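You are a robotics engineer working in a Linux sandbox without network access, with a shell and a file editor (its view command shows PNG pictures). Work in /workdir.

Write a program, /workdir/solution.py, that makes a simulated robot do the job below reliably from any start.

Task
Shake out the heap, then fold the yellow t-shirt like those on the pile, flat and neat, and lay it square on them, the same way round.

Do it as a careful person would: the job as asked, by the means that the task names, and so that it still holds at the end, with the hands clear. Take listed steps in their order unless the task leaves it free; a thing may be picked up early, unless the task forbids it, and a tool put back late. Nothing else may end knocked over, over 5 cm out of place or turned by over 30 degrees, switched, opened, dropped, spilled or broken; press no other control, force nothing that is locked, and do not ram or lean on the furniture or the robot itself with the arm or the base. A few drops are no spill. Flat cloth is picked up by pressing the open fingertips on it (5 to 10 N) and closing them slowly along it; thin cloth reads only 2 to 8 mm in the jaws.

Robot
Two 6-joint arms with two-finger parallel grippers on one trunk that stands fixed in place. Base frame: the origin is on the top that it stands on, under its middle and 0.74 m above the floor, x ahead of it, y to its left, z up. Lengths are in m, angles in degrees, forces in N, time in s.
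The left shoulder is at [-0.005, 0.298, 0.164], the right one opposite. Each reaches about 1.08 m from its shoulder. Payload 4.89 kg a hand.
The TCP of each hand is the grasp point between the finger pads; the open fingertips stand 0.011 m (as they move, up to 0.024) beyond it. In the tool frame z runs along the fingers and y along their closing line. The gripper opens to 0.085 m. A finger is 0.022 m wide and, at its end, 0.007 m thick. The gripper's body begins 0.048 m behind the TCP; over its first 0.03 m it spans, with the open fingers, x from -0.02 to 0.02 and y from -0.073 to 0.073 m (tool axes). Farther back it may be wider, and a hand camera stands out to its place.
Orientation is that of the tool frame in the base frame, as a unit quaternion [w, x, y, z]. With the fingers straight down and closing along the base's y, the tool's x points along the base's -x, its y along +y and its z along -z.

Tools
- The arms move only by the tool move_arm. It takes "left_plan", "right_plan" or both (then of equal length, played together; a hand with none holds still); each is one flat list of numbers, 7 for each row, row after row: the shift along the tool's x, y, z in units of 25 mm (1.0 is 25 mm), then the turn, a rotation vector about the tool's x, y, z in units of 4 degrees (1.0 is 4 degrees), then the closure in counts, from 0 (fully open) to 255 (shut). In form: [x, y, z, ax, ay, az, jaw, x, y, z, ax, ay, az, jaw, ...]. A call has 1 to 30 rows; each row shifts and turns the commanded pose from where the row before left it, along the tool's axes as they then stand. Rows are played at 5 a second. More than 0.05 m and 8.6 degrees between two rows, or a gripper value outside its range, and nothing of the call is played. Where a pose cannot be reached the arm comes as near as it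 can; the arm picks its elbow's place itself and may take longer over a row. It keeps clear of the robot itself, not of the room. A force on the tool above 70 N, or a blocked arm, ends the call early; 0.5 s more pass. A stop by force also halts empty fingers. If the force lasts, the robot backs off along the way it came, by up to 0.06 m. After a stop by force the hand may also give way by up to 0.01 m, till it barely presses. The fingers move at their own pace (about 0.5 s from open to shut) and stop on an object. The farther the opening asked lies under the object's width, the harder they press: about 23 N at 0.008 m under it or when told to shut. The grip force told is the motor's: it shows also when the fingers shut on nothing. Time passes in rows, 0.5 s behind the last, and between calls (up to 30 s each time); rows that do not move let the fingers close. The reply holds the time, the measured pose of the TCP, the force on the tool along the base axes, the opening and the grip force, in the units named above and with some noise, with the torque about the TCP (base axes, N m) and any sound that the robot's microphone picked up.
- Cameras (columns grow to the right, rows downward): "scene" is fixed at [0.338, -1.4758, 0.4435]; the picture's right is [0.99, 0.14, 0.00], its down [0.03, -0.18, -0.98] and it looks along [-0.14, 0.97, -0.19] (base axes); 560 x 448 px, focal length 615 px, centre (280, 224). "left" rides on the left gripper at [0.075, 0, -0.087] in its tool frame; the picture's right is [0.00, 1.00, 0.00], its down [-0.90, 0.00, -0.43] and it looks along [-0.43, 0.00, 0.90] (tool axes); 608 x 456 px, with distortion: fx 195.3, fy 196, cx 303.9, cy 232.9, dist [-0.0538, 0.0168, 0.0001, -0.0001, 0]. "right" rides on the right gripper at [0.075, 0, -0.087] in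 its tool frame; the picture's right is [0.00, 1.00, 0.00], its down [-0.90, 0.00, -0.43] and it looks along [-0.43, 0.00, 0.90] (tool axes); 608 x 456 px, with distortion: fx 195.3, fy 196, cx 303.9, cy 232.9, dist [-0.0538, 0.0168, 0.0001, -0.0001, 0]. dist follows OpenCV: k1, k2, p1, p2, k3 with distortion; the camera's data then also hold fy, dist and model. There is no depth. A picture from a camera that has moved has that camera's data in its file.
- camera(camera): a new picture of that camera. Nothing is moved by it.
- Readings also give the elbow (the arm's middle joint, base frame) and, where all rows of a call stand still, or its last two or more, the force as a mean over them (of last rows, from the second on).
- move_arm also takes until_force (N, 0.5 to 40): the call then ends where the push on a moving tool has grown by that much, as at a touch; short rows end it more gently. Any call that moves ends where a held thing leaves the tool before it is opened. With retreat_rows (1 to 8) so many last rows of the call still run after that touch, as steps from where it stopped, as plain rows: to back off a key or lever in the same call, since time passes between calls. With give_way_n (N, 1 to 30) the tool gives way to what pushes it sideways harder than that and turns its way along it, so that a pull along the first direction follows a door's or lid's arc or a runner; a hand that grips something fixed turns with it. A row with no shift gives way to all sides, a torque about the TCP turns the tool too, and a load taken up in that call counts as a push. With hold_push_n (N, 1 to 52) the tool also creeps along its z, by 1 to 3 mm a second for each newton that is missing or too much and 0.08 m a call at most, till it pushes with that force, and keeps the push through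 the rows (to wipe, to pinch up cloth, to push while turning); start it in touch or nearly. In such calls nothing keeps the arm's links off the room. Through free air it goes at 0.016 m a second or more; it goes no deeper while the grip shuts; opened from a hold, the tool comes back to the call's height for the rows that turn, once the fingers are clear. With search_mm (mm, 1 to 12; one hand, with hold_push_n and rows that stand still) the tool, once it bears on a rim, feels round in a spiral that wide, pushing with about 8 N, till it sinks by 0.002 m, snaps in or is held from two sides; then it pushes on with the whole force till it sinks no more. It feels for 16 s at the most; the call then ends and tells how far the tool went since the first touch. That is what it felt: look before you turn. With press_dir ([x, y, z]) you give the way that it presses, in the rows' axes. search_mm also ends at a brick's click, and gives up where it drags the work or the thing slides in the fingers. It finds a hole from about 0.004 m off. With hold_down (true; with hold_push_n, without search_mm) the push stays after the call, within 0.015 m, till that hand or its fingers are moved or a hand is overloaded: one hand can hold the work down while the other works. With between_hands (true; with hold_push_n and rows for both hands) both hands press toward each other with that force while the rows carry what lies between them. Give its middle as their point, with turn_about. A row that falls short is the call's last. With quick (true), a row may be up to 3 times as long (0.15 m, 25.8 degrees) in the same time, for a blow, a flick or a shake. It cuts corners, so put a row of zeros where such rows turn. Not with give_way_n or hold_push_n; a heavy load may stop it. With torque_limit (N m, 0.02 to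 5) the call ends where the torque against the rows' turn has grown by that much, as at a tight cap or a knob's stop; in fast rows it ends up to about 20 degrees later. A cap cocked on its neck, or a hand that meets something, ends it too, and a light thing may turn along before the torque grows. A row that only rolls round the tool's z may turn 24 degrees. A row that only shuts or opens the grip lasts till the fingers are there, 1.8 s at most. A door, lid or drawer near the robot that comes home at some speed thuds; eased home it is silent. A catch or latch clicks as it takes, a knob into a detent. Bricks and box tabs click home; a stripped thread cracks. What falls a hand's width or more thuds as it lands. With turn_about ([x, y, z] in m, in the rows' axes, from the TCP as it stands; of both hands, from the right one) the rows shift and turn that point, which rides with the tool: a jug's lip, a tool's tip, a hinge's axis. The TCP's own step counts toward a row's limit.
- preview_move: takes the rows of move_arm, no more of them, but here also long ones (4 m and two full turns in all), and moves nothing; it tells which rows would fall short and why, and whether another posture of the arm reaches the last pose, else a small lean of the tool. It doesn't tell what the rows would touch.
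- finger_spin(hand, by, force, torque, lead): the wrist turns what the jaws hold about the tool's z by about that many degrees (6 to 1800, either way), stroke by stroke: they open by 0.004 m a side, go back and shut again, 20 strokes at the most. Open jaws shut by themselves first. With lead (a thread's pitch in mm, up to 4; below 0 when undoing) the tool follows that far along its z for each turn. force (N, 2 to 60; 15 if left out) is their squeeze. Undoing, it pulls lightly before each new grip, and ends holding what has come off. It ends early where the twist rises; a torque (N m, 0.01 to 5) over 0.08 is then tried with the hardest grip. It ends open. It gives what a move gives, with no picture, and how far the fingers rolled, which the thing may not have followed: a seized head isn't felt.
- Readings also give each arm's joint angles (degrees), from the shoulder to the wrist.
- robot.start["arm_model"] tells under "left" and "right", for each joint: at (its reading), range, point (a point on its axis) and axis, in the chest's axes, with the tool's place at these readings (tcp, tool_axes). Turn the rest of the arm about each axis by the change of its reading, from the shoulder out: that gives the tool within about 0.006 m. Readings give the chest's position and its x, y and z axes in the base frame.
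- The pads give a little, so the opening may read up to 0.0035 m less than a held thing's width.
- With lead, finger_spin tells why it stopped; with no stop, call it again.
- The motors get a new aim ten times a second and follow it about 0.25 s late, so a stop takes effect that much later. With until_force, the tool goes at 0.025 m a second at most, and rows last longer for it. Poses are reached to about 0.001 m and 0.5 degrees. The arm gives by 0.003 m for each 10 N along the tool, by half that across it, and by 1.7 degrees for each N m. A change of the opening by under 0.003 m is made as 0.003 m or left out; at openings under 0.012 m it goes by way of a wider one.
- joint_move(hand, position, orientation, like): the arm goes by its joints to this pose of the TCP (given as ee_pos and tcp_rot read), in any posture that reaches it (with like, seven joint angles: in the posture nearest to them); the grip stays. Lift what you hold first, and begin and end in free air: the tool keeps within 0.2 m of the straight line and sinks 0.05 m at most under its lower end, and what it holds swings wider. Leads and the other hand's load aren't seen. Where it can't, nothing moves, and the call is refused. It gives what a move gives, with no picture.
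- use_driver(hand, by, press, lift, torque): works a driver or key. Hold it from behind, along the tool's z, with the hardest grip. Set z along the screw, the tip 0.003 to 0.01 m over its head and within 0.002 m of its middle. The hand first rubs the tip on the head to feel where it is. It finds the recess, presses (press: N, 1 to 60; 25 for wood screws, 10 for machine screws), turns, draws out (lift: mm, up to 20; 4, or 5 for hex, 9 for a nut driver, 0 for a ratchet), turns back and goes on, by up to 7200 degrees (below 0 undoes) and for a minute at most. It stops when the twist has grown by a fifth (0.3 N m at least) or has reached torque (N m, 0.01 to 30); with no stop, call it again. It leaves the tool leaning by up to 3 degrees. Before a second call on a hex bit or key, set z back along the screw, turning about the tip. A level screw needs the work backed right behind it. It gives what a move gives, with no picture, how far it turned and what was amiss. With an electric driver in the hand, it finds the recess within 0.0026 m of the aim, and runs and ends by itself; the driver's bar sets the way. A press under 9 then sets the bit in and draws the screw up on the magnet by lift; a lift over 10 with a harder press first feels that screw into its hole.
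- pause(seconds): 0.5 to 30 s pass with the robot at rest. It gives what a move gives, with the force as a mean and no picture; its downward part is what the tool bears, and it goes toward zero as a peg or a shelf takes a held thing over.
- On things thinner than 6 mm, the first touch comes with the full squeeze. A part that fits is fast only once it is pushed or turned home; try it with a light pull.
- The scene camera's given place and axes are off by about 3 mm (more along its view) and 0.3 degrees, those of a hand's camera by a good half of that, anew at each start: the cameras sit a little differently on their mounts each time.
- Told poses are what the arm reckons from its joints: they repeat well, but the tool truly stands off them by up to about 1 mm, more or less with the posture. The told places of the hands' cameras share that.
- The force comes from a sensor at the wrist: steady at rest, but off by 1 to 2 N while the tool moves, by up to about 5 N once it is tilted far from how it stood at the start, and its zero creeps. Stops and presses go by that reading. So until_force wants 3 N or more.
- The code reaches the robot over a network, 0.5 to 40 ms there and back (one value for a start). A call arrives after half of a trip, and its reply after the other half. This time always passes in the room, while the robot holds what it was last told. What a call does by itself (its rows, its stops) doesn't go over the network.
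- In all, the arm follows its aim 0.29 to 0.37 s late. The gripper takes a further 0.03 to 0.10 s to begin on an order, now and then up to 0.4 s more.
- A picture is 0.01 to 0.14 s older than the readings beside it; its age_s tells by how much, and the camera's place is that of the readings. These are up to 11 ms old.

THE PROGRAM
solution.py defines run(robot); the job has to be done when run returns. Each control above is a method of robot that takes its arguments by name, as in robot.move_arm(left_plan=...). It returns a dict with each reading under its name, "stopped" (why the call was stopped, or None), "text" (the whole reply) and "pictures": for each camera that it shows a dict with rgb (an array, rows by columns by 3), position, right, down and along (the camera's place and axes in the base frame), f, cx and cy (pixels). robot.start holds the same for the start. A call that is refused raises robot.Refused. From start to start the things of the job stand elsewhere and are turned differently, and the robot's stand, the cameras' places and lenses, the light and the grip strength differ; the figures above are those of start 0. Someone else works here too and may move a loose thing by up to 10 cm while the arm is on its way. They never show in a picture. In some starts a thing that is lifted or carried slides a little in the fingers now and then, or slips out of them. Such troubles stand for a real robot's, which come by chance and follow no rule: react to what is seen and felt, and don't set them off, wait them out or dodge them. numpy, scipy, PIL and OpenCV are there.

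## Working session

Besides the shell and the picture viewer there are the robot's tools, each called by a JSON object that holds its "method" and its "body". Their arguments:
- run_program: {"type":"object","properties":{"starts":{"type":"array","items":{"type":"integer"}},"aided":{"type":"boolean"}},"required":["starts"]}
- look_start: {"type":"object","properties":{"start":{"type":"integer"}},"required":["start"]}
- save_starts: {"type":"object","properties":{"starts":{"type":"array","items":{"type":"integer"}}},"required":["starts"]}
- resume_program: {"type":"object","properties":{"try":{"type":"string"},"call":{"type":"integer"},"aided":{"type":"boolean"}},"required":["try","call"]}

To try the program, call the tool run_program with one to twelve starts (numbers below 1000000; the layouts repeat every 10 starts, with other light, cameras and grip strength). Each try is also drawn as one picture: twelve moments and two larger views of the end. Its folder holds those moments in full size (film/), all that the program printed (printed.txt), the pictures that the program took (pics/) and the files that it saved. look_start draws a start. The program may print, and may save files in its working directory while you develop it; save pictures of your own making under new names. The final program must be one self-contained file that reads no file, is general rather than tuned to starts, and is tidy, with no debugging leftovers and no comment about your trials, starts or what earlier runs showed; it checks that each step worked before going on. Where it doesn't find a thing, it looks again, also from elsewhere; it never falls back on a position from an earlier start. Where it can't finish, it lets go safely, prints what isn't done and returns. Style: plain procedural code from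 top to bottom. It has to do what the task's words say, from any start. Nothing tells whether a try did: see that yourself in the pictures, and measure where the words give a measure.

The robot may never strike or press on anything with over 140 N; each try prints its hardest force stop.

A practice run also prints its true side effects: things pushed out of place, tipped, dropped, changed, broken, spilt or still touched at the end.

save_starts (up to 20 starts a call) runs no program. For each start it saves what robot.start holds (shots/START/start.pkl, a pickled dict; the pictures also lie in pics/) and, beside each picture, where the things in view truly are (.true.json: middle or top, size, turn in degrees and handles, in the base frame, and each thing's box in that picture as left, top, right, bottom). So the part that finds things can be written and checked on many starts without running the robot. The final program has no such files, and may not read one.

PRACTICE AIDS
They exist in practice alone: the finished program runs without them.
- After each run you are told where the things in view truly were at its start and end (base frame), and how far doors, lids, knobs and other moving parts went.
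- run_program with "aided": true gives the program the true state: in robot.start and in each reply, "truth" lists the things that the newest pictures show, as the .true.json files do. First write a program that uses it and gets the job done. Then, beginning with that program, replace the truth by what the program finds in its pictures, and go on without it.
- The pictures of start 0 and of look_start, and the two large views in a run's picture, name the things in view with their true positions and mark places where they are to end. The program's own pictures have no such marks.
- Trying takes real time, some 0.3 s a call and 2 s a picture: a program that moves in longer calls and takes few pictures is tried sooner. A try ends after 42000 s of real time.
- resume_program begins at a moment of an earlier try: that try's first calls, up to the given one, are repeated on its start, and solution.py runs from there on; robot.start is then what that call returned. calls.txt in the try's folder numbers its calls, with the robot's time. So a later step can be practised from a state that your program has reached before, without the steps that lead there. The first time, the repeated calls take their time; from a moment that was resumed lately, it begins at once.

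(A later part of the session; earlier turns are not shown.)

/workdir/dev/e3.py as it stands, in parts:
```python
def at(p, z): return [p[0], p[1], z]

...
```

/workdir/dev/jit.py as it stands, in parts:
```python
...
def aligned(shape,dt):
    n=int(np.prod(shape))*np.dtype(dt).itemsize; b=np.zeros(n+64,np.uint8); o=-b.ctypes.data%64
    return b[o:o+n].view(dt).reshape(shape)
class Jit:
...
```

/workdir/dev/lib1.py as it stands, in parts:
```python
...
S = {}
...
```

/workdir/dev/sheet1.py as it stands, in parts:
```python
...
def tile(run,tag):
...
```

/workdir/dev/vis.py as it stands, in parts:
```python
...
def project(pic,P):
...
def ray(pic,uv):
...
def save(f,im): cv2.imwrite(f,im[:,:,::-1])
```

View /tmp/p.png

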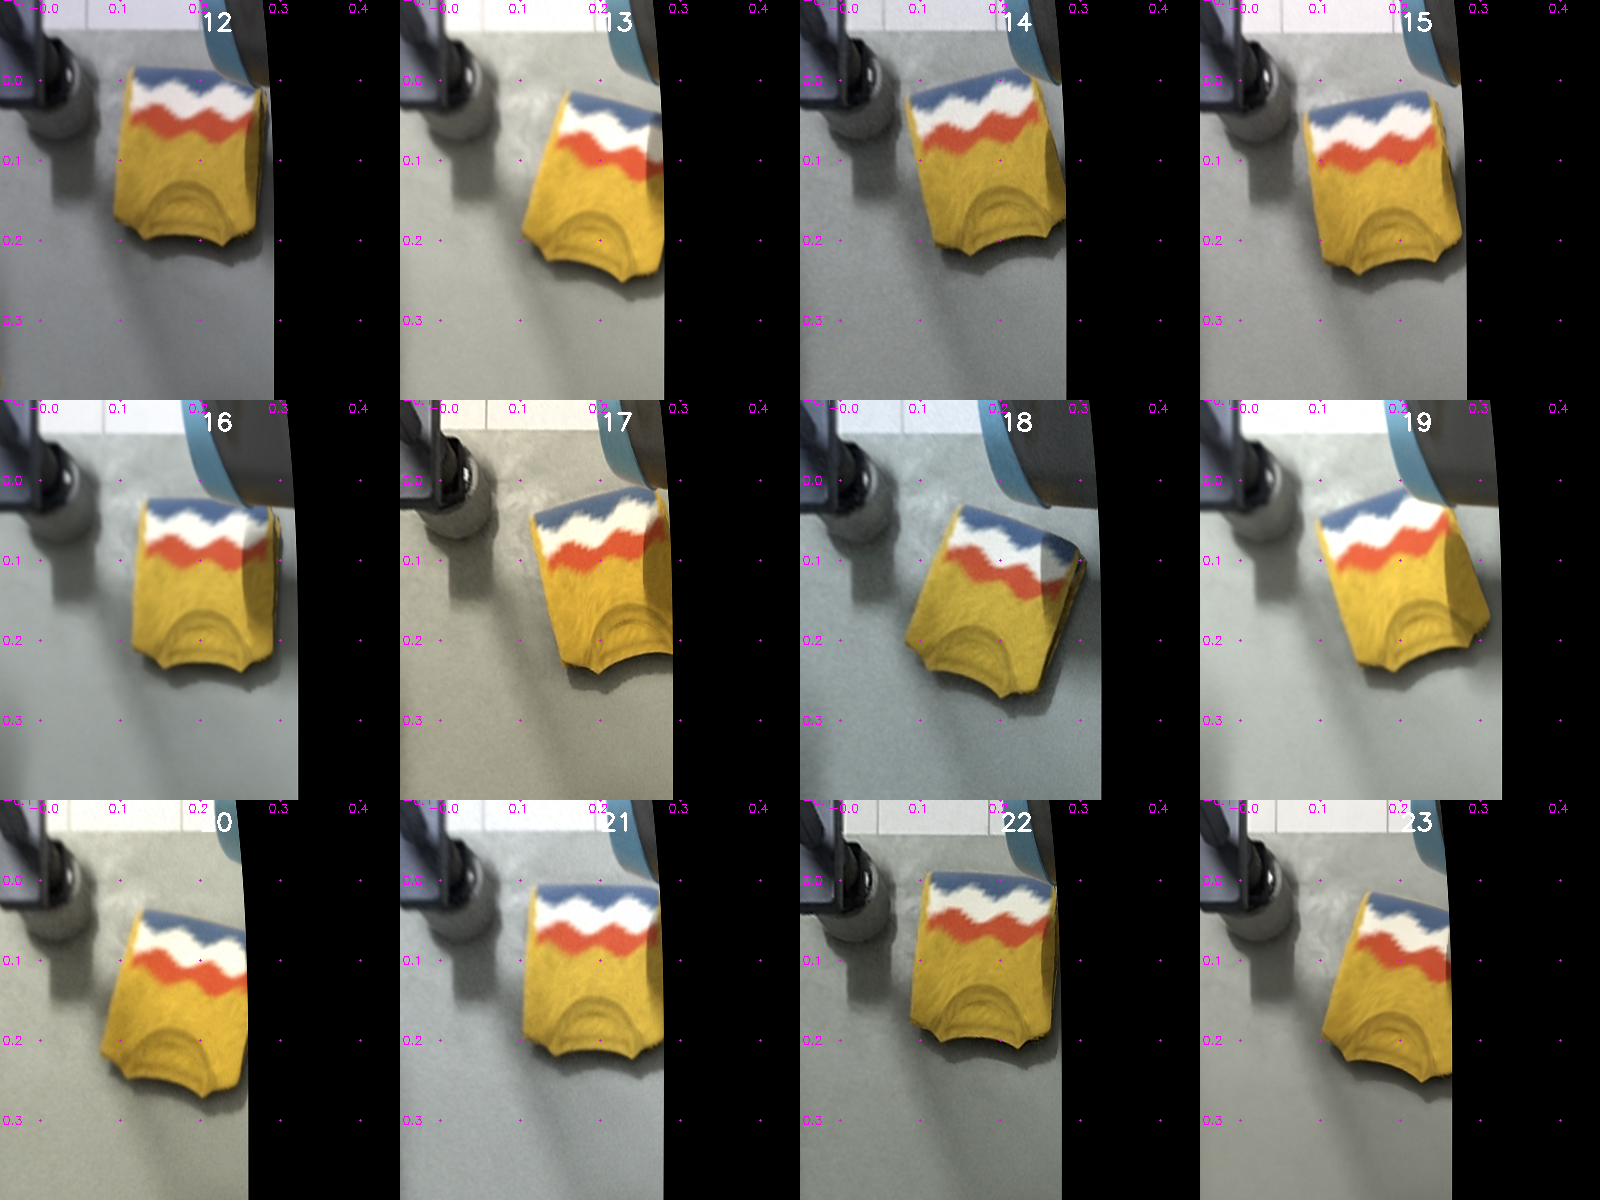

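```bash
mkdir -p /workdir/dev && cd /workdir/dev && cat > cloth.py <<'E'
"""Offline XPBD t-shirt."""
import numpy as np, cv2
from scipy.spatial import Delaunay
from jit import Jit, aligned
HALF=dict(neck=(0.052,0.0),sh=(0.135,0.035),st=(0.238,0.115),sb=(0.183,0.19),ap=(0.152,0.175),hem=(0.153,0.405))
def seg(a,b,h):
    a,b=np.array(a),np.array(b); n=max(1,int(round(np.linalg.norm(b-a)/h))); return [a+(b-a)*i/n for i in range(n)]
def inside(poly,P):
    c=(np.array(poly)*1000).astype(np.float32); return np.array([cv2.pointPolygonTest(c,(float(p[0]*1000),float(p[1]*1000)),True)/1000 for p in P])
def mesh(h,T=HALF):
    m=lambda p:(-p[0],p[1]); V=[];F=[];side=[];idx={};bd=set()
    nx=int(round(2*T['hem'][0]/h)); hx=2*T['hem'][0]/nx; ny=int(round((T['hem'][1]-T['ap'][1])/h)); hy=(T['hem'][1]-T['ap'][1])/ny
    for sd,depth in((1,0.052),(-1,0.015)):
        ks=['neck','sh','st','sb','ap','hem']; ring=[T[k] for k in ks]+[m(T[k]) for k in ks[::-1]]; B=[];sew=[]
        for i in range(11):
            s=seg(ring[i],ring[i+1],h); op=i in(2,5,8); B+=s; sew+=[True]+[not op]*(len(s)-1)
        t=np.linspace(0,np.pi,200); arc=np.c_[-T['neck'][0]*np.cos(t),depth*np.sin(t)**1.2]; L=np.r_[0,np.cumsum(np.linalg.norm(np.diff(arc,axis=0),axis=1))]
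        n=int(round(L[-1]/h)); B+=[arc[np.searchsorted(L,L[-1]*i/n)] for i in range(n)]; sew+=[True]+[False]*(n-1)
        G=np.array([(-T['hem'][0]+i*hx,T['hem'][1]-j*hy) for i in range(-12,nx+13) for j in range(60)]); G=G[inside(B,G)>0.5*h]
        P=np.r_[np.array(B),G]; jit=np.random.RandomState(sd+5).randn(*P.shape)*1e-6
        tri=Delaunay(P+jit).simplices; tri=tri[inside(B,P[tri].mean(1))>0.001]
        a=np.cross(np.c_[P[tri[:,1]]-P[tri[:,0]],np.zeros(len(tri))],np.c_[P[tri[:,2]]-P[tri[:,0]],np.zeros(len(tri))])[:,2]
        tri=np.where((a*sd<0)[:,None],tri[:,::-1],tri); ids=[]
        for i,p in enumerate(P):
            s=i<len(B) and sew[i]; key=(i,) if s else (sd,i)
            if key not in idx: idx[key]=len(V); V.append((p[0],p[1],0 if s else sd))
            ids.append(idx[key])
        ids=np.array(ids); F+=list(ids[tri]); side+=[sd]*len(tri)
        for i in range(len(B)): bd.add(tuple(sorted((ids[i],ids[(i+1)%len(B)]))))
    return np.array(V),np.array(F),np.array(side),bd
SRC='''
def broad():
    for i in range(N):
        XB[i]=X[i]
    for i in range(HS):
        HEAD[i]=-1
    g_nee=0
    for e in range(NE):
        a=EA[e]
        b=EB[e]
        p=X[a]
        q=X[b]
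        lo=min(p,q)
        hi=max(p,q)
        LO[e]=lo
        HI[e]=hi
        c=(p+q)*0.5*ICELL
        ix=int(c.x)
        iy=int(c.y)
        iz=int(c.z)
        for dx in range(ix-1,ix+2):
            for dy in range(iy-1,iy+2):
                for dz in range(iz-1,iz+2):
                    f=HEAD[(dx&31)*1024+(dy&31)*32+(dz&31)]
                    while f>=0:
                        t=max(max(lo-HI[f],LO[f]-hi),0.0)
                        if dot(t,t)<RB2:
                            c1=EA[f]
                            d1=EB[f]
                            if c1!=a and c1!=b and d1!=a and d1!=b:
                                u=q-p
                                v=X[d1]-X[c1]
                                w=p-X[c1]
                                uu=dot(u,u)
                                uv=dot(u,v)
                                vv=dot(v,v)
                                uw=dot(u,w)
                                vw=dot(v,w)
                                s=min(max((uv*vw-vv*uw)/(uu*vv-uv*uv+1e-13),0.0),1.0)
                                r=min(max((uv*s+vw)/vv,0.0),1.0)
                                s=min(max((uv*r-uw)/uu,0.0),1.0)
                                t=w+u*s-v*r
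                                if dot(t,t)<RB2 and g_nee<MAXP:
                                    EE1[g_nee]=e
                                    EE2[g_nee]=f
                                    g_nee+=1
                        f=NEXT[f]
        k=(ix&31)*1024+(iy&31)*32+(iz&31)
        NEXT[e]=HEAD[k]
        HEAD[k]=e
    for i in range(HS):
        HEAD[i]=-1
    for i in range(N):
        c=X[i]*ICELL
        k=(int(c.x)&31)*1024+(int(c.y)&31)*32+(int(c.z)&31)
        NEXT[i]=HEAD[k]
        HEAD[k]=i
    g_nvt=0
    for e in range(NT):
        a=TA[e]
        b=TB[e]
        c1=TC[e]
        lo=min(min(X[a],X[b]),X[c1])
        hi=max(max(X[a],X[b]),X[c1])
        u=cross(X[b]-X[a],X[c1]-X[a])
        u=u*rsqrt(dot(u,u)+1e-20)
        c=(lo-RB)*ICELL
        t=(hi+RB)*ICELL
        for dx in range(int(c.x),int(t.x)+1):
            for dy in range(int(c.y),int(t.y)+1):
                for dz in range(int(c.z),int(t.z)+1):
                    f=HEAD[(dx&31)*1024+(dy&31)*32+(dz&31)]
                    while f>=0:
                        w=max(max(lo-X[f],X[f]-hi),0.0)
                        if dot(w,w)<RB2 and f!=a and f!=b and f!=c1 and abs(dot(u,X[f]-X[a]))<RB and g_nvt<MAXP:
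                            VT1[g_nvt]=f
                            VT2[g_nvt]=e
                            g_nvt+=1
                        f=NEXT[f]
    g_broads+=1

def narrow():
    for i in range(N):
        XN[i]=X[i]
        VN[i]=0.0
    for e in range(NT):
        p=X[TA[e]]
        u=X[TB[e]]-p
        v=X[TC[e]]-p
        n=cross(u,v)
        l=1.0/(dot(n,n)+1e-16)
        G1[e]=cross(v,n)*l
        G2[e]=cross(n,u)*l
        n=n*sqrt(l)
        TN[e]=n
        VN[TA[e]]=n
        VN[TB[e]]=n
        VN[TC[e]]=n
    g_nc=0
    for k in range(g_nvt):
        i=VT1[k]
        e=VT2[k]
        w=X[i]-X[TA[e]]
        n=TN[e]
        d=dot(w,n)
        if abs(d)<RN:
            s=dot(w,G1[e])
            r=dot(w,G2[e])
            if min(min(s,r),1.0-s-r)>-0.08 and g_nc<MAXC:
                if d<0.0:
                    n=-n
                q=1.0-s-r
                w=R0[i]-R0[TA[e]]*q-R0[TB[e]]*s-R0[TC[e]]*r
                C0[g_nc]=i
                C1[g_nc]=TA[e]
                C2[g_nc]=TB[e]
                C3[g_nc]=TC[e]
                CW[g_nc*4]=1.0
                CW[g_nc*4+1]=-q
                CW[g_nc*4+2]=-s
                CW[g_nc*4+3]=-r
                CN[g_nc]=n
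                CD[g_nc]=min(D,sqrt(dot(w,w)))
                CI[g_nc]=1.0/(1.0+q*q+s*s+r*r)
                g_nc+=1
    for k in range(g_nee):
        a=EA[EE1[k]]
        b=EB[EE1[k]]
        c=EA[EE2[k]]
        e=EB[EE2[k]]
        u=X[b]-X[a]
        v=X[e]-X[c]
        w=X[a]-X[c]
        n=cross(u,v)
        l=dot(n,n)
        d=dot(w,n)
        if d*d<RN2*l and l>PAR:
            l=1.0/l
            w=cross(n,w)*l
            s=-dot(v,w)
            r=-dot(u,w)
            if min(min(s,r),min(1.0-s,1.0-r))>0.0 and g_nc<MAXC:
                n=n*sqrt(l)
                if d<0.0:
                    n=-n
                w=R0[a]*(1.0-s)+R0[b]*s-R0[c]*(1.0-r)-R0[e]*r
                C0[g_nc]=a
                C1[g_nc]=b
                C2[g_nc]=c
                C3[g_nc]=e
                CW[g_nc*4]=1.0-s
                CW[g_nc*4+1]=s
                CW[g_nc*4+2]=r-1.0
                CW[g_nc*4+3]=-r
                CN[g_nc]=n
                CD[g_nc]=min(D,sqrt(dot(w,w)))
                CI[g_nc]=1.0/(2.0-2.0*s*(1.0-s)-2.0*r*(1.0-r))
                g_nc+=1
    g_narrows+=1

def contacts(frac:float,mu:float):
    g_worst=0.0
    for k in range(g_nc):
        a=C0[k]
        b=C1[k]
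        c=C2[k]
        e=C3[k]
        w=CW4[k]
        w0=w.x
        w1=w.y
        w2=w.z
        w3=w.w
        r=X[a]*w0+X[b]*w1+X[c]*w2+X[e]*w3
        n=CN[k]
        d=CD[k]*frac-dot(r,n)
        if d>0.0:
            g_worst=max(g_worst,d-CD[k]*(frac-0.5))
            t=r-(P[a]*w0+P[b]*w1+P[c]*w2+P[e]*w3)
            t=t-n*dot(t,n)
            t=(n*d-t*min(1.0,mu*d*rsqrt(dot(t,t)+1e-20)))*CI[k]
            X[a]+=t*w0
            X[b]+=t*w1
            X[c]+=t*w2
            X[e]+=t*w3

def ground():
    for i in range(N):
        p=X[i]
        if p.z<0.06:
            d=HD-p.z
            n=UP[0]
            mu=MUT
            w=p-BOX[0]
            q=vec(dot(w,BOX[1]),dot(w,BOX[2]),w.z)
            q=q-min(max(q,-BOX[3]),BOX[3])
            l=dot(q,q)
            if l<BR2:
                l=sqrt(l)+1e-9
                if BR-l>d:
                    d=BR-l
                    n=(BOX[1]*q.x+BOX[2]*q.y+n*q.z)/l
                    mu=MUP
            if d>0.0:
                t=p-P[i]
                t=t-n*dot(t,n)
                X[i]=p+n*d-t*min(1.0,mu*d*rsqrt(dot(t,t)+1e-20))
        if p.x>0.698:
            X[i]=X[i]-vec(p.x-0.698,0.0,0.0)

def pins(f:float):
    for k in range(g_np):
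        w=PW[k]
        a=PA[k]
        b=PB[k]
        c=PC[k]
        d=(PT0[k]+(PT1[k]-PT0[k])*f-X[a]*w.x-X[b]*w.y-X[c]*w.z)
        d=d*min(1.0,PINMAX*rsqrt(dot(d,d)+1e-20))/dot(w,w)
        X[a]+=d*w.x
        X[b]+=d*w.y
        X[c]+=d*w.z
        PF[k]+=d

def frame(steps:int,npin:int,force:int):
    g_np=npin
    if force>0:
        g_broads=0
        g_narrows=0
        broad()
        narrow()
    for k in range(npin):
        PF[k]=0.0
    for it in range(steps):
        for i in range(N):
            v=V[i]
            d=dot(v,VN[i])
            v=v*DAMP-VN[i]*(d*(DRAG1+DRAG2*abs(d)))+ACC[i]
            v=v*min(1.0,VMAX*rsqrt(dot(v,v)+1e-20))
            P[i]=X[i]
            X[i]+=v
        pins((it+1.0)/steps)
        for k in range(NB):
            a=B0[k]
            b=B1[k]
            c=B2[k]
            e=B3[k]
            w=BK[k]
            w0=w.x
            w1=w.y
            w2=w.z
            w3=w.w
            d=X[a]*w0+X[b]*w1+X[c]*w2+X[e]*w3
            d=(d+(d-P[a]*w0-P[b]*w1-P[c]*w2-P[e]*w3)*BDAMP)*BS[k]
            X[a]-=d*w0
            X[b]-=d*w1
            X[c]-=d*w2
            X[e]-=d*w3
        for k in range(NE):
            a=EA[k]
            b=EB[k]
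            v=X[b]-X[a]
            d=1.0-EL[k]/sqrt(dot(v,v)+1e-12)
            v=v*(d*EK[k]+max(abs(d)-0.12,0.0)*d*2.0*(0.5-EK[k])/(abs(d)+0.3))
            X[a]+=v
            X[b]-=v
        pins((it+1.0)/steps)
        contacts(1.0,MUC)
        ground()
        k=0
        while g_worst>0.0 and k<6:
            contacts(0.7,0.0)
            ground()
            k+=1
        m=0.0
        for i in range(N):
            V[i]=X[i]-P[i]
            v=X[i]-XN[i]
            m=max(m,dot(v,v))
        g_since+=1
        if m>MN2 or g_since>40:
            g_since=0
            c0=0.0
            for i in range(N):
                c0+=X[i]-XB[i]
            c0=c0/N
            m=0.0
            for i in range(N):
                v=X[i]-XB[i]-c0
                m=max(m,dot(v,v))
            if m>MB2:
                broad()
            narrow()
    STAT[0]=g_nc
    STAT[1]=g_nee
    STAT[2]=g_nvt
    STAT[3]=g_broads
    STAT[4]=g_narrows

def crossings():
    broad()
    cnt=0
    for t in range(NT):
        a=TA[t]
        b=TB[t]
        c=TC[t]
        lo=min(min(X[a],X[b]),X[c])
        hi=max(max(X[a],X[b]),X[c])
        for e in range(NE):
            w=max(max(lo-HI[e],LO[e]-hi),0.0)
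            if dot(w,w)<1e-12:
                i=EA[e]
                j=EB[e]
                if i!=a and i!=b and i!=c and j!=a and j!=b and j!=c:
                    u=X[b]-X[a]
                    v=X[c]-X[a]
                    n=cross(u,v)
                    d0=dot(X[i]-X[a],n)
                    d1=dot(X[j]-X[a],n)
                    if d0*d1<0.0:
                        w=X[i]+(X[j]-X[i])*(d0/(d0-d1))-X[a]
                        s=dot(w,cross(v,n))/dot(n,n)
                        r=dot(w,cross(n,u))/dot(n,n)
                        if min(min(s,r),1.0-s-r)>0.0:
                            cnt+=1
    STAT[5]=cnt
'''
class Cloth:
    def __init__(s,h=0.016,dt=0.0005,D=0.002,B=1.2e-5,mut=0.5,muc=0.4,mup=0.7,kwarp=600.,kbias=25.,damp=0.8,drag=1.5,T=HALF):
        V,F,side,bd=mesh(h,T); s.uv=V[:,:2]; s.sd=V[:,2]; s.F=F; s.side=side; s.dt=dt; s.D=D; N=s.N=len(V); s.m=m=0.08/N; s.T=T
        E={}
        for t,f in enumerate(F):
            for k in range(3): E.setdefault(tuple(sorted((f[k],f[(k+1)%3]))),[]).append((t,f[(k+2)%3]))
        rs=np.random.RandomState(0); keys=list(E); keys=[keys[i] for i in rs.permutation(len(keys))]; s.E=np.array(keys)
        e=dict(N=N,NE=len(keys),NT=len(F),HS=32768,MAXP=400000,MAXC=80000)
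        def f4(n,a=None):
            x=aligned((n,4),np.float32)
            if a is not None: x[:,:np.shape(a)[1]]=a
            return x
        def f1(a): x=aligned((len(a),),np.float32); x[:]=a; return x
        def i1(a): x=aligned((len(a),),np.int32); x[:]=a; return x
        for k in 'X P V XB XN VN ACC'.split(): e[k]=f4(N)
        e['R0']=f4(N,V*[1,1,D/2]); d=s.uv[s.E[:,0]]-s.uv[s.E[:,1]]; L=np.linalg.norm(d,axis=1)
        ks=np.where((np.abs(d).min(1)<0.2*L)|np.array([k in bd for k in keys]),kwarp,kbias)
        e.update(EA=i1(s.E[:,0]),EB=i1(s.E[:,1]),EL=f1(L),EK=f1(1/(2+m/(ks*dt*dt))),LO=f4(len(L)),HI=f4(len(L)),NEXT=i1(np.zeros(len(L))),HEAD=i1(np.zeros(32768)))
        BI=[];BK=[];BS=[]; cot=lambda a,b:(a@b)/abs(a[0]*b[1]-a[1]*b[0]); bdamp=4.0
        for k in keys:
            for sd in(1,-1):
                o=[v for t,v in E[k] if side[t]==sd]
                if len(o)!=2: continue
                x0,x1,x2,x3=s.uv[[k[0],k[1],o[0],o[1]]]; e0=x1-x0
                c01,c02,c03,c04=cot(e0,x2-x0),cot(e0,x3-x0),cot(-e0,x2-x1),cot(-e0,x3-x1)
                K=np.array([c03+c04,c01+c02,-c01-c03,-c02-c04]); A=(abs(e0[0]*(x2-x0)[1]-e0[1]*(x2-x0)[0])+abs(e0[0]*(x3-x0)[1]-e0[1]*(x3-x0)[0]))/2
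                BI.append((k[0],k[1],o[0],o[1])); BK.append(K); BS.append(1/((1+bdamp)*K@K+m/(B/A*dt*dt)))
        BI=np.array(BI); e.update(NB=len(BI),BK=f4(len(BI),BK),BS=f1(BS),BDAMP=bdamp,**{'B%d'%i:i1(BI[:,i]) for i in range(4)})
        e.update(TA=i1(F[:,0]),TB=i1(F[:,1]),TC=i1(F[:,2]),G1=f4(len(F)),G2=f4(len(F)),TN=f4(len(F)),STAT=i1(np.zeros(8)))
        for k in 'EE1 EE2 VT1 VT2'.split(): e[k]=i1(np.zeros(400000))
        for k in 'C0 C1 C2 C3'.split(): e[k]=i1(np.zeros(80000))
        e.update(CW4=f4(80000),CN=f4(80000),CD=f1(np.zeros(80000)),CI=f1(np.zeros(80000))); e['CW']=e['CW4'].reshape(-1)
        for k in 'PW PT0 PT1 PF'.split(): e[k]=f4(400)
        for k in 'PA PB PC'.split(): e[k]=i1(np.zeros(400))
        RN=D+0.0012; RB=RN+0.004; s.br=0.012
        e.update(D=D,HD=D/2,RN=RN,RN2=RN*RN,RB=RB,RB2=RB*RB,MN2=0.0012**2,MB2=0.0035**2,ICELL=1/(1.25*h+RB),PAR=(0.1*h*h)**2,MUT=mut,MUC=muc,MUP=mup,BR=s.br,BR2=s.br**2,PINMAX=0.001,
                 DAMP=1-damp*dt,DRAG1=drag*dt,DRAG2=1.5,VMAX=2.0*dt,UP=f4(1,[[0,0,1]]),BOX=f4(4,[[9,9,0],[1,0,0],[0,1,0],[0,0,0]]))
        s.e=e; s.j=Jit(SRC.replace('g_since+=1','g_since+=1').replace('def broad():','def broad():\n    g_broads=g_broads+0').replace('def broad():','def zero():\n    g_broads=0\n    g_narrows=0\n    g_since=0\n    g_worst=0.0\ndef broad():'),e)
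        s.X=e['X'][:,:3]; s.V=e['V'][:,:3]; s.g=-9.81*dt*dt; e['ACC'][:,2]=s.g; s.dirty=1; s.still=0
    def set(s,X): s.X[:]=X; s.V[:]=0; s.dirty=1; s.still=0
    def flat(s,x,y,yaw=0,up=1):
        c,n=np.cos(np.radians(yaw)),np.sin(np.radians(yaw)); a=0.2-s.uv[:,1]; b=s.uv[:,0]*up
        s.set(np.c_[x+a*c-b*n,y+a*n+b*c,s.D*(1.05+0.51*s.sd*up)])
    def pile(s,x,y,yaw,size=(0.21,0.172,0.042)):
        c,n=np.cos(np.radians(yaw)),np.sin(np.radians(yaw)); s.e['BOX'][:,:3]=[[x,y,0],[c,n,0],[-n,c,0],[size[0]/2-s.br,size[1]/2-s.br,size[2]+s.D/2-s.br]]
    def step(s,T,pins=None):
        """pins: (tri ids, weights, from, to). Returns the mean force on each pin."""
        e=s.e; n=0
        if pins is not None and len(pins[0]):
            t,w,a,b=pins; n=len(t); e['PA'][:n],e['PB'][:n],e['PC'][:n]=s.F[t].T; e['PW'][:n,:3]=w; e['PT0'][:n,:3]=a; e['PT1'][:n,:3]=b
        k=int(round(T/s.dt)); s.j('frame',k,n,s.dirty); s.dirty=0
        return -e['PF'][:n,:3]*s.m/s.dt**2/k
    def cast(s,o,d):
        """All hits of a line: (t, tri, weights)."""
        A=s.X[s.F].astype(float); u=A[:,1]-A[:,0]; v=A[:,2]-A[:,0]; p=np.cross(d,v); det=(u*p).sum(1); det[np.abs(det)<1e-12]=1e-12
        w=o-A[:,0]; a=(w*p).sum(1)/det; q=np.cross(w,u); b=q@d/det; t=(v*q).sum(1)/det
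        k=np.nonzero((a>=0)&(b>=0)&(a+b<=1))[0]; k=k[np.argsort(t[k])]
        return t[k],k,np.c_[1-a[k]-b[k],a[k],b[k]]
    def crossings(s): s.j('crossings'); s.dirty=1; return int(s.e['STAT'][5])
    def near(s,u,v,sd=1): return int(np.argmin(np.hypot(s.uv[:,0]-u,s.uv[:,1]-v)+(s.sd==-sd)))
E
cat > rend.py <<'E'
import numpy as np, cv2
from jit import Jit, aligned
from vis import project, ray
W,H=608,456
E=dict(S=aligned((20000,4),np.float32),FA=aligned((40000,),np.int32),FB=aligned((40000,),np.int32),FC=aligned((40000,),np.int32),ZB=aligned((W*H,),np.float32),ID=aligned((W*H,),np.int32),BA=aligned((W*H,4),np.float32),W=W,H=H)
J=Jit('''
def draw(n:int):
    for t in range(n):
        a=S[FA[t]]
        b=S[FB[t]]
        c=S[FC[t]]
        lo=min(min(a,b),c)
        hi=max(max(a,b),c)
        if lo.z>0.0:
            u=b-a
            v=c-a
            det=u.x*v.y-u.y*v.x
            if abs(det)>1e-6:
                det=1.0/det
                for y in range(int(max(lo.y+1.0,0.0)),int(min(hi.y,H-1.0))+1):
                    for x in range(int(max(lo.x+1.0,0.0)),int(min(hi.x,W-1.0))+1):
                        px=x-a.x
                        py=y-a.y
                        s=(px*v.y-py*v.x)*det
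                        r=(py*u.x-px*u.y)*det
                        if min(min(s,r),1.0-s-r)>=-0.0001:
                            z=a.z+u.z*s+v.z*r
                            k=y*W+x
                            if z>ZB[k]:
                                ZB[k]=z
                                ID[k]=t
                                BA[k]=vec((1.0-s-r)*a.z,s*b.z,r*c.z)/z
''',E)
def raster(pic,X,F):
    z=(X-pic['position'])@pic['along']; uv=project(pic,X); d=X-pic['position']
    ok=(z>0.015)&(np.linalg.norm(d,axis=1)<2.6*z)
    E['S'][:len(X),:3]=np.c_[uv,np.where(ok,1/np.maximum(z,1e-3),-1)]; n=len(F); E['FA'][:n],E['FB'][:n],E['FC'][:n]=F.T; E['ZB'][:]=0; E['ID'][:]=-1
    J('draw',n); return E['ID'].reshape(H,W).copy(),E['BA'].reshape(H,W,4)[...,:3].copy(),E['ZB'].reshape(H,W).copy()
YEL=np.array([188,148,48.]); 
def texture(uv,front,T):
    u,v=uv[:,0],uv[:,1]; c=np.tile(YEL,(len(u),1)); w=0.006*np.sin(u*2*np.pi/0.07); pr=front&(np.abs(u)<0.0765)&(v>0.129+w)&(v<0.209)
    c[pr]=(190,75,45); c[pr&(v>0.155+w)]=(215,208,200); c[pr&(v>0.185+w)]=(60,85,125)
    dp=np.where(front,0.052,0.015); q=np.hypot(u/0.066,v/(dp+0.014)); c[np.abs(q-1)<0.035]*=0.75; c[np.abs(v-T['hem'][1]+0.015)<0.0012]*=0.8
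    return c
def normals(X,F):
    n=np.cross(X[F[:,1]]-X[F[:,0]],X[F[:,2]]-X[F[:,0]]); return n/(np.linalg.norm(n,axis=1,keepdims=True)+1e-12)
def tube(a,b,r,n=10,m=5):
    a,b=np.array(a,float),np.array(b,float); d=b-a; d/=np.linalg.norm(d)+1e-9; u=np.cross(d,[0.3,0.5,0.81]); u/=np.linalg.norm(u); v=np.cross(d,u); t=np.arange(n)*2*np.pi/n; ring=np.cos(t)[:,None]*u+np.sin(t)[:,None]*v
    X=np.concatenate([a+ring*0]+[a+(b-a)*k/m+ring*r for k in range(m+1)]+[b+ring*0]); F=[]
    for k in range(m+2):
        for i in range(n): j=(i+1)%n; F+=[(k*n+i,k*n+j,k*n+n+i),(k*n+j,k*n+n+j,k*n+n+i)]
    return X,np.array(F)
_R={}
def render(pic,cl,pile=None,tubes=(),rng=None,X=None):
    X=[np.array(cl.X if X is None else X,float)]; F=[cl.F]; UV=[cl.uv]; col=[np.zeros((len(cl.F),3))]; nc=len(cl.F); n=cl.N
    if pile is not None:
        x,y,yaw=pile; c,s=np.cos(np.radians(yaw)),np.sin(np.radians(yaw)); nu,nv=21,23
        U,Vv=np.meshgrid(np.r_[-0.086,np.linspace(-0.084,0.084,nu-2),0.086],np.r_[0,np.linspace(0,1,nv-2),1],indexing='ij')
        top=np.where(np.abs(U)<0.052,0.015*np.sqrt(np.maximum(1-(U/0.052)**2,0)),(np.abs(U)-0.052)*0.42); Vv=top+(0.208-top)*Vv
        Z=np.zeros((nu,nv)); Z[1:-1,1:-1]=0.042; a=0.104-Vv
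        X.append(np.c_[(x+a*c-U*s).ravel(),(y+a*s+U*c).ravel(),Z.ravel()]); UV.append(np.c_[U.ravel(),Vv.ravel()]); I=np.arange(nu*nv).reshape(nu,nv)+n
        f=np.r_[np.c_[I[:-1,:-1].ravel(),I[1:,:-1].ravel(),I[:-1,1:].ravel()],np.c_[I[1:,:-1].ravel(),I[1:,1:].ravel(),I[:-1,1:].ravel()]]; F.append(f); col.append(np.zeros((len(f),3))); n+=nu*nv; nc+=len(f)
    for a,b,r,c in tubes:
        x,f=tube(a,b,r); X.append(x); F.append(f+n); UV.append(np.zeros((len(x),2))); col.append(np.tile(c,(len(f),1))); n+=len(x)
    X=np.concatenate(X); F=np.concatenate(F); UV=np.concatenate(UV); col=np.concatenate(col); side=np.r_[cl.side,np.ones(len(F)-len(cl.side))]
    ID,BA,IZ=raster(pic,X,F); key=(pic['f'],pic['cx'],pic['cy'],'dist' in pic)
    if key not in _R: _R[key]=ray(dict(pic,right=np.array([1.,0,0]),down=np.array([0,1.,0]),along=np.array([0,0,1.])),np.stack(np.meshgrid(np.arange(W),np.arange(H)),-1)).astype(np.float32)
    d=_R[key]@np.array([pic['right'],pic['down'],pic['along']],np.float32); o=pic['position']
    t=np.where(d[...,2]<-1e-3,-o[2]/np.minimum(d[...,2],-1e-3),9); P=o+d*t[...,None]; img=np.full((H,W,3),(200,196,198),np.float32)
    tab=(t<9)&(P[...,0]<0.7)&(P[...,0]>-0.095)&(P[...,1]>-0.48)&(P[...,1]<1.05); img[tab]=(132,134,132); img[(t<9)&(P[...,1]<-0.5)&(P[...,0]<0.6)]=(40,50,80)
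    m=ID>=0; i=ID[m]; b=BA[m]; fn=normals(X,F); vn=np.zeros((2,len(X),3))
    for k in range(3): np.add.at(vn,((side>0).astype(int),F[:,k]),fn)
    N=(vn[(side[i]>0).astype(int)[:,None],F[i]]*b[...,None]).sum(1); N/=np.linalg.norm(N,axis=1,keepdims=True)+1e-9
    outer=(fn[i]*d[m]).sum(1)<0; N*=np.where(outer,1,-1)[:,None]
    c=col[i]; k=i<nc; c[k]=texture((UV[F[i[k]]]*b[k][...,None]).sum(1),(side[i[k]]>0)&(outer[k]|(i[k]>=len(cl.F))),cl.T)
    img[m]=c*(0.45+0.6*np.clip(N@[0.2,0.35,0.91],0,1))[:,None]
    Z=np.where(m,1/np.maximum(IZ,1e-3),np.minimum(t,2)).astype(np.float32); ao=0
    for sx,sy in((2,0),(-2,0),(0,2),(0,-2)):
        g=np.abs(2*Z-np.roll(Z,(sx,sy),(0,1))-np.roll(Z,(-sx,-sy),(0,1))); dz=2*Z-np.roll(Z,(sx,sy),(0,1))-np.roll(Z,(-sx,-sy),(0,1)); ao=ao+np.clip(dz/0.01,0,1)*(dz<0.15)
    img*=(1-0.14*ao)[...,None]
    if rng is not None: img=cv2.GaussianBlur(img,(0,0),0.7)+rng.randn(H,W,1).astype(np.float32)*3
    return np.clip(img,0,255).astype(np.uint8)
def cam(pos,target,f=500,up=(0,0,1)):
    pos=np.array(pos,float); a=np.array(target)-pos; a/=np.linalg.norm(a); r=np.cross(a,up); r/=np.linalg.norm(r)
    return dict(position=pos,along=a,right=r,down=np.cross(a,r),f=f,cx=W/2,cy=H/2)
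def top(x=0.33,y=0.0,f=1300): return cam((x,y,2.0),(x,y,0),f,(-1,0,0))
E
cat > /tmp/t1.py <<'E'
import sys,time; sys.path.insert(0,'/workdir/dev')
from cloth import *; from rend import *; from vis import save
cl=Cloth(); print(cl.N,len(cl.F),len(cl.E)); cl.flat(0.4,-0.1)
t=time.time(); cl.step(0.3); print(time.time()-t,cl.e['STAT'],np.abs(cl.V).max()/cl.dt, cl.crossings())
ims=[render(top(),cl,(0.12,0.2,10))]
_,tr,w=cl.cast(np.array([0.47,0.1,1.]),np.array([0,0,-1.])); p=(cl.X[cl.F[tr]]*w[...,None]).sum(1)
def go(d,T):
    global p
    t=time.time(); n=int(T/0.02)
    for i in range(n):
        q=p+np.array(d)/n; f=cl.step(0.02,(tr,w,p,q)); p=q
    print((time.time()-t)/T,cl.e['STAT'],f.sum(0),cl.crossings(),cl.X[:,2].min()); ims.append(render(cam((1.0,-0.8,0.6),(0.4,0,0.2),700),cl,(0.12,0.2,10)))
go((0,0,0.55),2.4); go((0,0,0),1); go((0,-0.1,-0.52),2.4); go((0,0,0.52),2.4); go((0,0.3,-0.52),2.4)
save('/tmp/t1.png',np.concatenate([np.concatenate(ims[i:i+3],1) for i in(0,3)],0))
E
python /tmp/t1.py
```

```text
Traceback (most recent call last):
  File "/tmp/t1.py", line 3, in <module>
    cl=Cloth(); print(cl.N,len(cl.F),len(cl.E)); cl.flat(0.4,-0.1)
  File "/workdir/dev/cloth.py", line 393, in __init__
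    s.e=e; s.j=Jit(SRC.replace('g_since+=1','g_since+=1').replace('def broad():','def broad():\n    g_broads=g_broads+0').replace('def broad():','def zero():\n    g_broads=0\n    g_narrows=0\n    g_since=0\n    g_worst=0.0\ndef broad():'),e)
               ~~~^^^^^^^^^^^^^^^^^^^^^^^^^^^^^^^^^^^^^^^^^^^^^^^^^^^^^^^^^^^^^^^^^^^^^^^^^^^^^^^^^^^^^^^^^^^^^^^^^^^^^^^^^^^^^^^^^^^^^^^^^^^^^^^^^^^^^^^^^^^^^^^^^^^^^^^^^^^^^^^^^^^^^^^^^^^^^^^^^^^^^^^^^^^^^^^^^^^^^^^^^^^^^^^^^^^^^^^^^^^^^^^
  File "/workdir/dev/jit.py", line 15, in __init__
    s.fn=f.name; s.label(f.name); s.block(f.body); s.b(0xC3)
                                  ~~~~~~~^^^^^^^^
  File "/workdir/dev/jit.py", line 137, in block
    a=n.iter.args; hi=ast.Name('_hi%d'%top); s.assign(hi,a[-1]); s.assign(n.target,a[0] if len(a)>1 else ast.Constant(0))
                                             ~~~~~~~~^^^^^^^^^^
  File "/workdir/dev/jit.py", line 121, in assign
    k=k or s.key(t.id); ty=s.types.setdefault(k,s.ty(v)); m=('m',RBX,None,0,s.slot(k))
                                                ~~~~^^^
  File "/workdir/dev/jit.py", line 52, in ty
    if isinstance(e,ast.Name): return s.types[s.key(e.id)]
                                      ~~~~~~~^^^^^^^^^^^^^
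KeyError: 'g_np'
```

```bash
cd /workdir/dev && python - <<'E'
s=open('cloth.py').read()
i=s.index("s.j=Jit("); j=s.index("\n",i)
s=s[:i]+"s.j=Jit(SRC,e)"+s[j:]
s=s.replace("SRC='''\n","SRC='''\ndef zero():\n    g_broads=0\n    g_narrows=0\n    g_since=0\n    g_np=0\n    g_worst=0.0\n\n")
open('cloth.py','w').write(s)
E
python /tmp/t1.py
```

```text
1031 1987 3020
0.41289234161376953 [ 8918 15563  9253     1    15     0     0     0] 0.0016740522 0
2.1580562988917036 [ 1864 10184  5473   195   701     0     0     0] [-0.00153053 -0.01454827 -0.7991992 ] 0 0.09820879
1.442723274230957 [ 2009 10958  5670    53   189     0     0     0] [ 0.00110176  0.00188974 -0.78520465] 0 0.09752827
2.7204741040865583 [ 2483 18295 10092   301  1007     0     0     0] [0.14818588 0.16049415 0.9063717 ] 0 0.001
2.5742633144060774 [ 2624 11677  6035   256   909     0     0     0] [ 0.00327331 -0.01822408 -0.81004274] 0 0.099671945
3.050701320171356 [1043 9180 5234  365 1210    0    0    0] [-0.03536054  0.01575005  0.07505459] 0 0.001
```

View /tmp/t1.png

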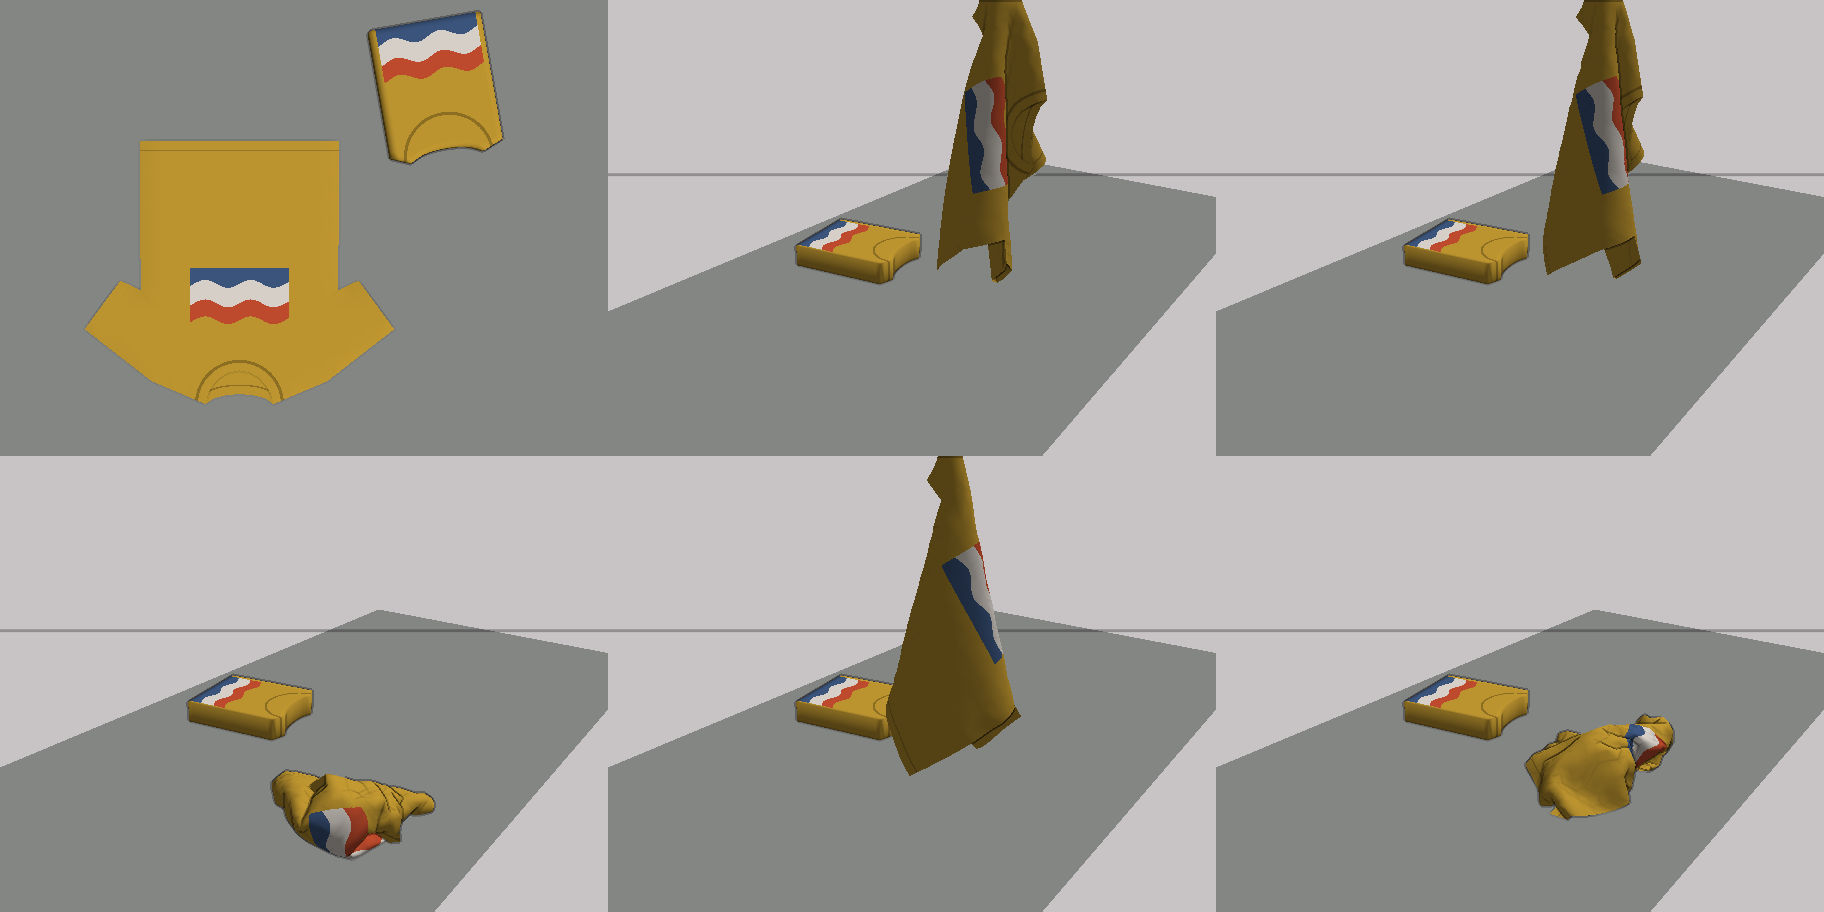

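```bash
cd /workdir/dev && cat >> /tmp/t1.py <<'E'
X0=cl.X.copy()
for f,a in (('broad',()),('narrow',()),('contacts',(1.0,0.4)),('ground',()),('frame',(1,0,0))):
    t=time.time()
    for i in range(50): cl.j(f,*a)
    print(f,(time.time()-t)/50*1000,'ms')
np.save('/tmp/X0.npy',X0)
E
python /tmp/t1.py | tail -5; lscpu | grep -i "model name\|mhz"
```

```text
broad 13.15117359161377 ms
narrow 0.7227087020874023 ms
contacts 0.03558635711669922 ms
ground 0.02232074737548828 ms
frame 1.7530298233032227 msbash: lscpu: command not found
```

```bash
cd /workdir/dev && python - <<'E'
s=open('cloth.py').read()
s=s.replace('''    for i in range(N):
        XB[i]=X[i]
    for i in range(HS):
        HEAD[i]=-1
    g_nee=0
''','''    vm=0.0
    for i in range(N):
        vm+=V[i]
    vm=vm/N
    for i in range(N):
        XB[i]=X[i]
        DV[i]=(V[i]-vm)*HOR
    g_age=0
    for i in range(HS):
        HEAD[i]=-1
    g_nee=0
''')
s=s.replace('''        lo=min(p,q)
        hi=max(p,q)
        LO[e]=lo
        HI[e]=hi
        c=(p+q)*0.5*ICELL''','''        dv=(DV[a]+DV[b])*0.5
        lo=min(p,q)+min(dv,0.0)
        hi=max(p,q)+max(dv,0.0)
        LO[e]=lo
        HI[e]=hi
        ED[e]=dv
        u=q-p
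        uu=1.0/dot(u,u)
        EI[e]=uu
        c=(lo+hi)*0.5*ICELL''')
s=s.replace('''                                u=q-p
                                v=X[d1]-X[c1]
                                w=p-X[c1]
                                uu=dot(u,u)
                                uv=dot(u,v)
                                vv=dot(v,v)
                                uw=dot(u,w)
                                vw=dot(v,w)
                                s=min(max((uv*vw-vv*uw)/(uu*vv-uv*uv+1e-13),0.0),1.0)
                                r=min(max((uv*s+vw)/vv,0.0),1.0)
                                s=min(max((uv*r-uw)/uu,0.0),1.0)
                                t=w+u*s-v*r
                                if dot(t,t)<RB2 and g_nee<MAXP:
                                    EE1[g_nee]=e
                                    EE2[g_nee]=f
                                    g_nee+=1
''','''                                if g_nee<MAXP:
                                    EE1[g_nee]=e
                                    EE2[g_nee]=f
                                    g_nee+=1
''')
s=s.replace('''        HEAD[k]=e
''','''        HEAD[k]=e
    n=0
    for k in range(g_nee):
        e=EE1[k]
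        f=EE2[k]
        u=X[EB[e]]-X[EA[e]]
        v=X[EB[f]]-X[EA[f]]
        dv=(ED[e]-ED[f])*0.5
        w=X[EA[e]]-X[EA[f]]+dv
        uv=dot(u,v)
        ar=uv*EI[f]
        br=dot(v,w)*EI[f]
        sa=uv*EI[e]
        sb=dot(u,w)*EI[e]
        s=min(max((sa*br-sb)/(1.0001-sa*ar),0.0),1.0)
        r=min(max(ar*s+br,0.0),1.0)
        t=w+u*min(max(sa*r-sb,0.0),1.0)-v*r
        r=RB+sqrt(dot(dv,dv))
        EE1[n]=e
        EE2[n]=f
        n+=int(min(max((r*r-dot(t,t))*1e12,0.0),1.0))
    g_nee=n
''')
s=s.replace('''        c=X[i]*ICELL
''','''        c=(X[i]+DV[i]*0.5)*ICELL
''')
s=s.replace('''        lo=min(min(X[a],X[b]),X[c1])
        hi=max(max(X[a],X[b]),X[c1])
''','''        dv=(DV[a]+DV[b]+DV[c1])*0.3333
        lo=min(min(X[a],X[b]),X[c1])+min(dv,0.0)
        hi=max(max(X[a],X[b]),X[c1])+max(dv,0.0)
''')
s=s.replace('''                        w=max(max(lo-X[f],X[f]-hi),0.0)
                        if dot(w,w)<RB2 and f!=a and f!=b and f!=c1 and abs(dot(u,X[f]-X[a]))<RB and g_nvt<MAXP:''','''                        w=max(max(lo-X[f]-max(DV[f],0.0),X[f]+min(DV[f],0.0)-hi),0.0)
                        if dot(w,w)<RB2 and f!=a and f!=b and f!=c1 and abs(dot(u,X[f]-X[a]))<RB+abs(dot(u,DV[f]-dv)) and g_nvt<MAXP:''')
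i=s.index("        m=0.0\n        for i in range(N):\n            V[i]"); j=s.index("    STAT[0]=g_nc")
s=s[:i]+'''        m=0.0
        c0=0.0
        for i in range(N):
            V[i]=X[i]-P[i]
            v=X[i]-XN[i]
            c0+=v
            v=v-g_shift
            m=max(m,v*v)
        g_shift=c0/N
        g_since+=1
        g_age+=1
        if m.x+m.y+m.z>MN2 or g_since>30:
            g_since=0
            g_shift=0.0
            c0=0.0
            for i in range(N):
                c0+=X[i]-XB[i]
            c0=c0/N
            m=0.0
            f=min(g_age/HOR,1.0)
            for i in range(N):
                v=X[i]-XB[i]-c0-DV[i]*f
                m=max(m,dot(v,v))
            if m>MB2:
                broad()
            narrow()
'''+s[j:]
s=s.replace("    g_np=0\n","    g_np=0\n    g_age=0\n    g_shift=0.0\n")
s=s.replace("'X P V XB XN VN ACC'","'X P V XB XN VN ACC DV'").replace("LO=f4(len(L)),","LO=f4(len(L)),ED=f4(len(L)),EI=f1(np.zeros(len(L))),")
s=s.replace("MN2=0.0012**2,MB2=0.0035**2,","MN2=0.0018**2,MB2=0.005**2,HOR=0.03/dt,").replace("RB=RN+0.004","RB=RN+0.003")
open('cloth.py','w').write(s)
E
python /tmp/t1.py; sed -i 's/cl=Cloth()/cl=Cloth(h=0.02,dt=0.001)/' /tmp/t1.py; python /tmp/t1.py
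```

```text
1031 1987 3020
0.4676501750946045 [ 8924 15529  9218     1    20     0     0     0] 0.0007420312 0
1.9025603930155437 [1712 9369 5189   69  464    0    0    0] [-0.00342192 -0.01357204 -0.80948347] 0 0.09745631
1.2807409763336182 [2147 9754 5228   29  152    0    0    0] [-1.7734468e-03  7.6633692e-04 -7.7684784e-01] 0 0.09692889
2.1591700116793318 [ 2283 23640 14485   158   824     4     0     0] [-0.35019433 -0.24896789  1.9282024 ] 4 0.001
1.7751582463582358 [ 698 4740 3469  139  773    4    0    0] [-0.01698339 -0.0105949  -0.7954146 ] 4 0.11908279
1.866778333981832 [1297 9862 5602  151  828    4    0    0] [ 0.03577403 -0.00602807  0.03070439] 4 0.001
broad 23.456501960754395 ms
narrow 0.802760124206543 ms
contacts 0.04254341125488281 ms
ground 0.02250194549560547 ms
frame 0.7300376892089844 ms
704 1348 2054
0.15680980682373047 [ 5974 10324  6087     1    10     0     0     0] 8.940696e-05 0
0.7445672154426575 [1336 5822 3119   66  440    0    0    0] [-0.00323239 -0.0117839  -0.8099266 ] 0 0.093254186
0.5278301239013672 [1321 5866 3117   25  138    0    0    0] [-0.01010418 -0.00172903 -0.8545569 ] 0 0.08788363
0.9478392203648885 [ 1852 11106  5752   134   700     8     0     0] [-0.01947797  0.18067141  0.8338779 ] 8 0.001
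0.7995873689651489 [ 873 4494 2565  100  564    8    0    0] [-0.01506695 -0.01869404 -0.7858213 ] 8 0.09697055
0.8440039555231731 [1016 6291 3464  133  742    8    0    0] [-0.01114333 -0.10095587  0.01951165] 8 0.001
broad 9.300332069396973 ms
narrow 0.4968404769897461 ms
contacts 0.036454200744628906 ms
ground 0.01704692840576172 ms
frame 1.1606264114379883 ms
```

```bash
cd /workdir/dev && python - <<'E'
s=open('cloth.py').read()
s=s.replace("                            cnt+=1\n","                            cnt+=1\n                            STAT[6]=t\n                            STAT[7]=e\n").replace("def crossings():\n    broad()\n","def crossings():\n    for e in range(NE):\n        LO[e]=min(X[EA[e]],X[EB[e]])\n        HI[e]=max(X[EA[e]],X[EB[e]])\n").replace("s.j('crossings'); s.dirty=1;","s.j('crossings');")
open('cloth.py','w').write(s)
E
cat > /tmp/t2.py <<'E'
import sys,time; sys.path.insert(0,'/workdir/dev')
from cloth import *; from rend import *; from vis import save
np.set_printoptions(precision=3,suppress=True)
for seed in range(4):
    rs=np.random.RandomState(seed)
    cl=Cloth(h=0.02,dt=0.001); cl.flat(0.4,-0.1); cl.step(0.1)
    _,tr,w=cl.cast(np.array([0.4+rs.uniform(-.12,.12),-0.1+rs.uniform(-.12,.12),1.]),np.array([0,0,-1.])); p=(cl.X[cl.F[tr]]*w[...,None]).sum(1); last=0
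    def go(d,T):
        global p,last
        t=time.time(); n=int(T/0.02)
        for i in range(n):
            q=p+np.array(d)/n; f=cl.step(0.02,(tr,w,p,q)); p=q
            c=cl.crossings()
            if c and not last: print('  cross',c,i,p[0],cl.uv[cl.F[cl.e['STAT'][6]]].ravel(),cl.sd[cl.F[cl.e['STAT'][6]]],cl.uv[cl.E[cl.e['STAT'][7]]].ravel(),cl.sd[cl.E[cl.e['STAT'][7]]],'vmax',np.abs(cl.V).max()/cl.dt)
            last=c
        print(cl.e['STAT'][:6],f.sum(0),np.abs(cl.V).max()/cl.dt)
    go((0,0,0.55),2.4); go((0,-0.1,-0.45),2.0); go((0,0,0),0.5)
E
python /tmp/t2.py
```

```text
[1533 7293 3500   71  448    0] [-0.004  0.004 -0.8  ] 0.26327372
[ 894 7294 4147  167  942    0] [0.045 0.024 0.095] 1.0126084
[ 972 5693 3006  187 1020    0] [ 0.061 -0.029  0.103] 0.091403715
[1457 7387 3436   63  471    0] [-0.001  0.005 -0.807] 0.24193524
[1473 9516 5098  157  946    0] [-0.067  0.072  0.376] 0.3840625
[1632 7773 4078  173 1026    0] [-0.024  0.028  0.112] 0.0385195
[1917 6473 3009   51  393    0] [ 0.008  0.021 -0.613] 0.07125735
[1106 7271 3831  100  644    0] [-0.073  0.08   0.174] 0.49218532
[1135 6534 3286  115  714    0] [-0.013  0.     0.041] 0.15553832
[1521 7582 3499   67  472    0] [-0.009 -0.    -0.795] 0.23999809
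[ 852 6971 3868  163  983    0] [-0.029 -0.065  0.35 ] 0.77720726
[ 880 5582 2992  178 1047    0] [ 0.033 -0.045  0.156] 0.029981134
```

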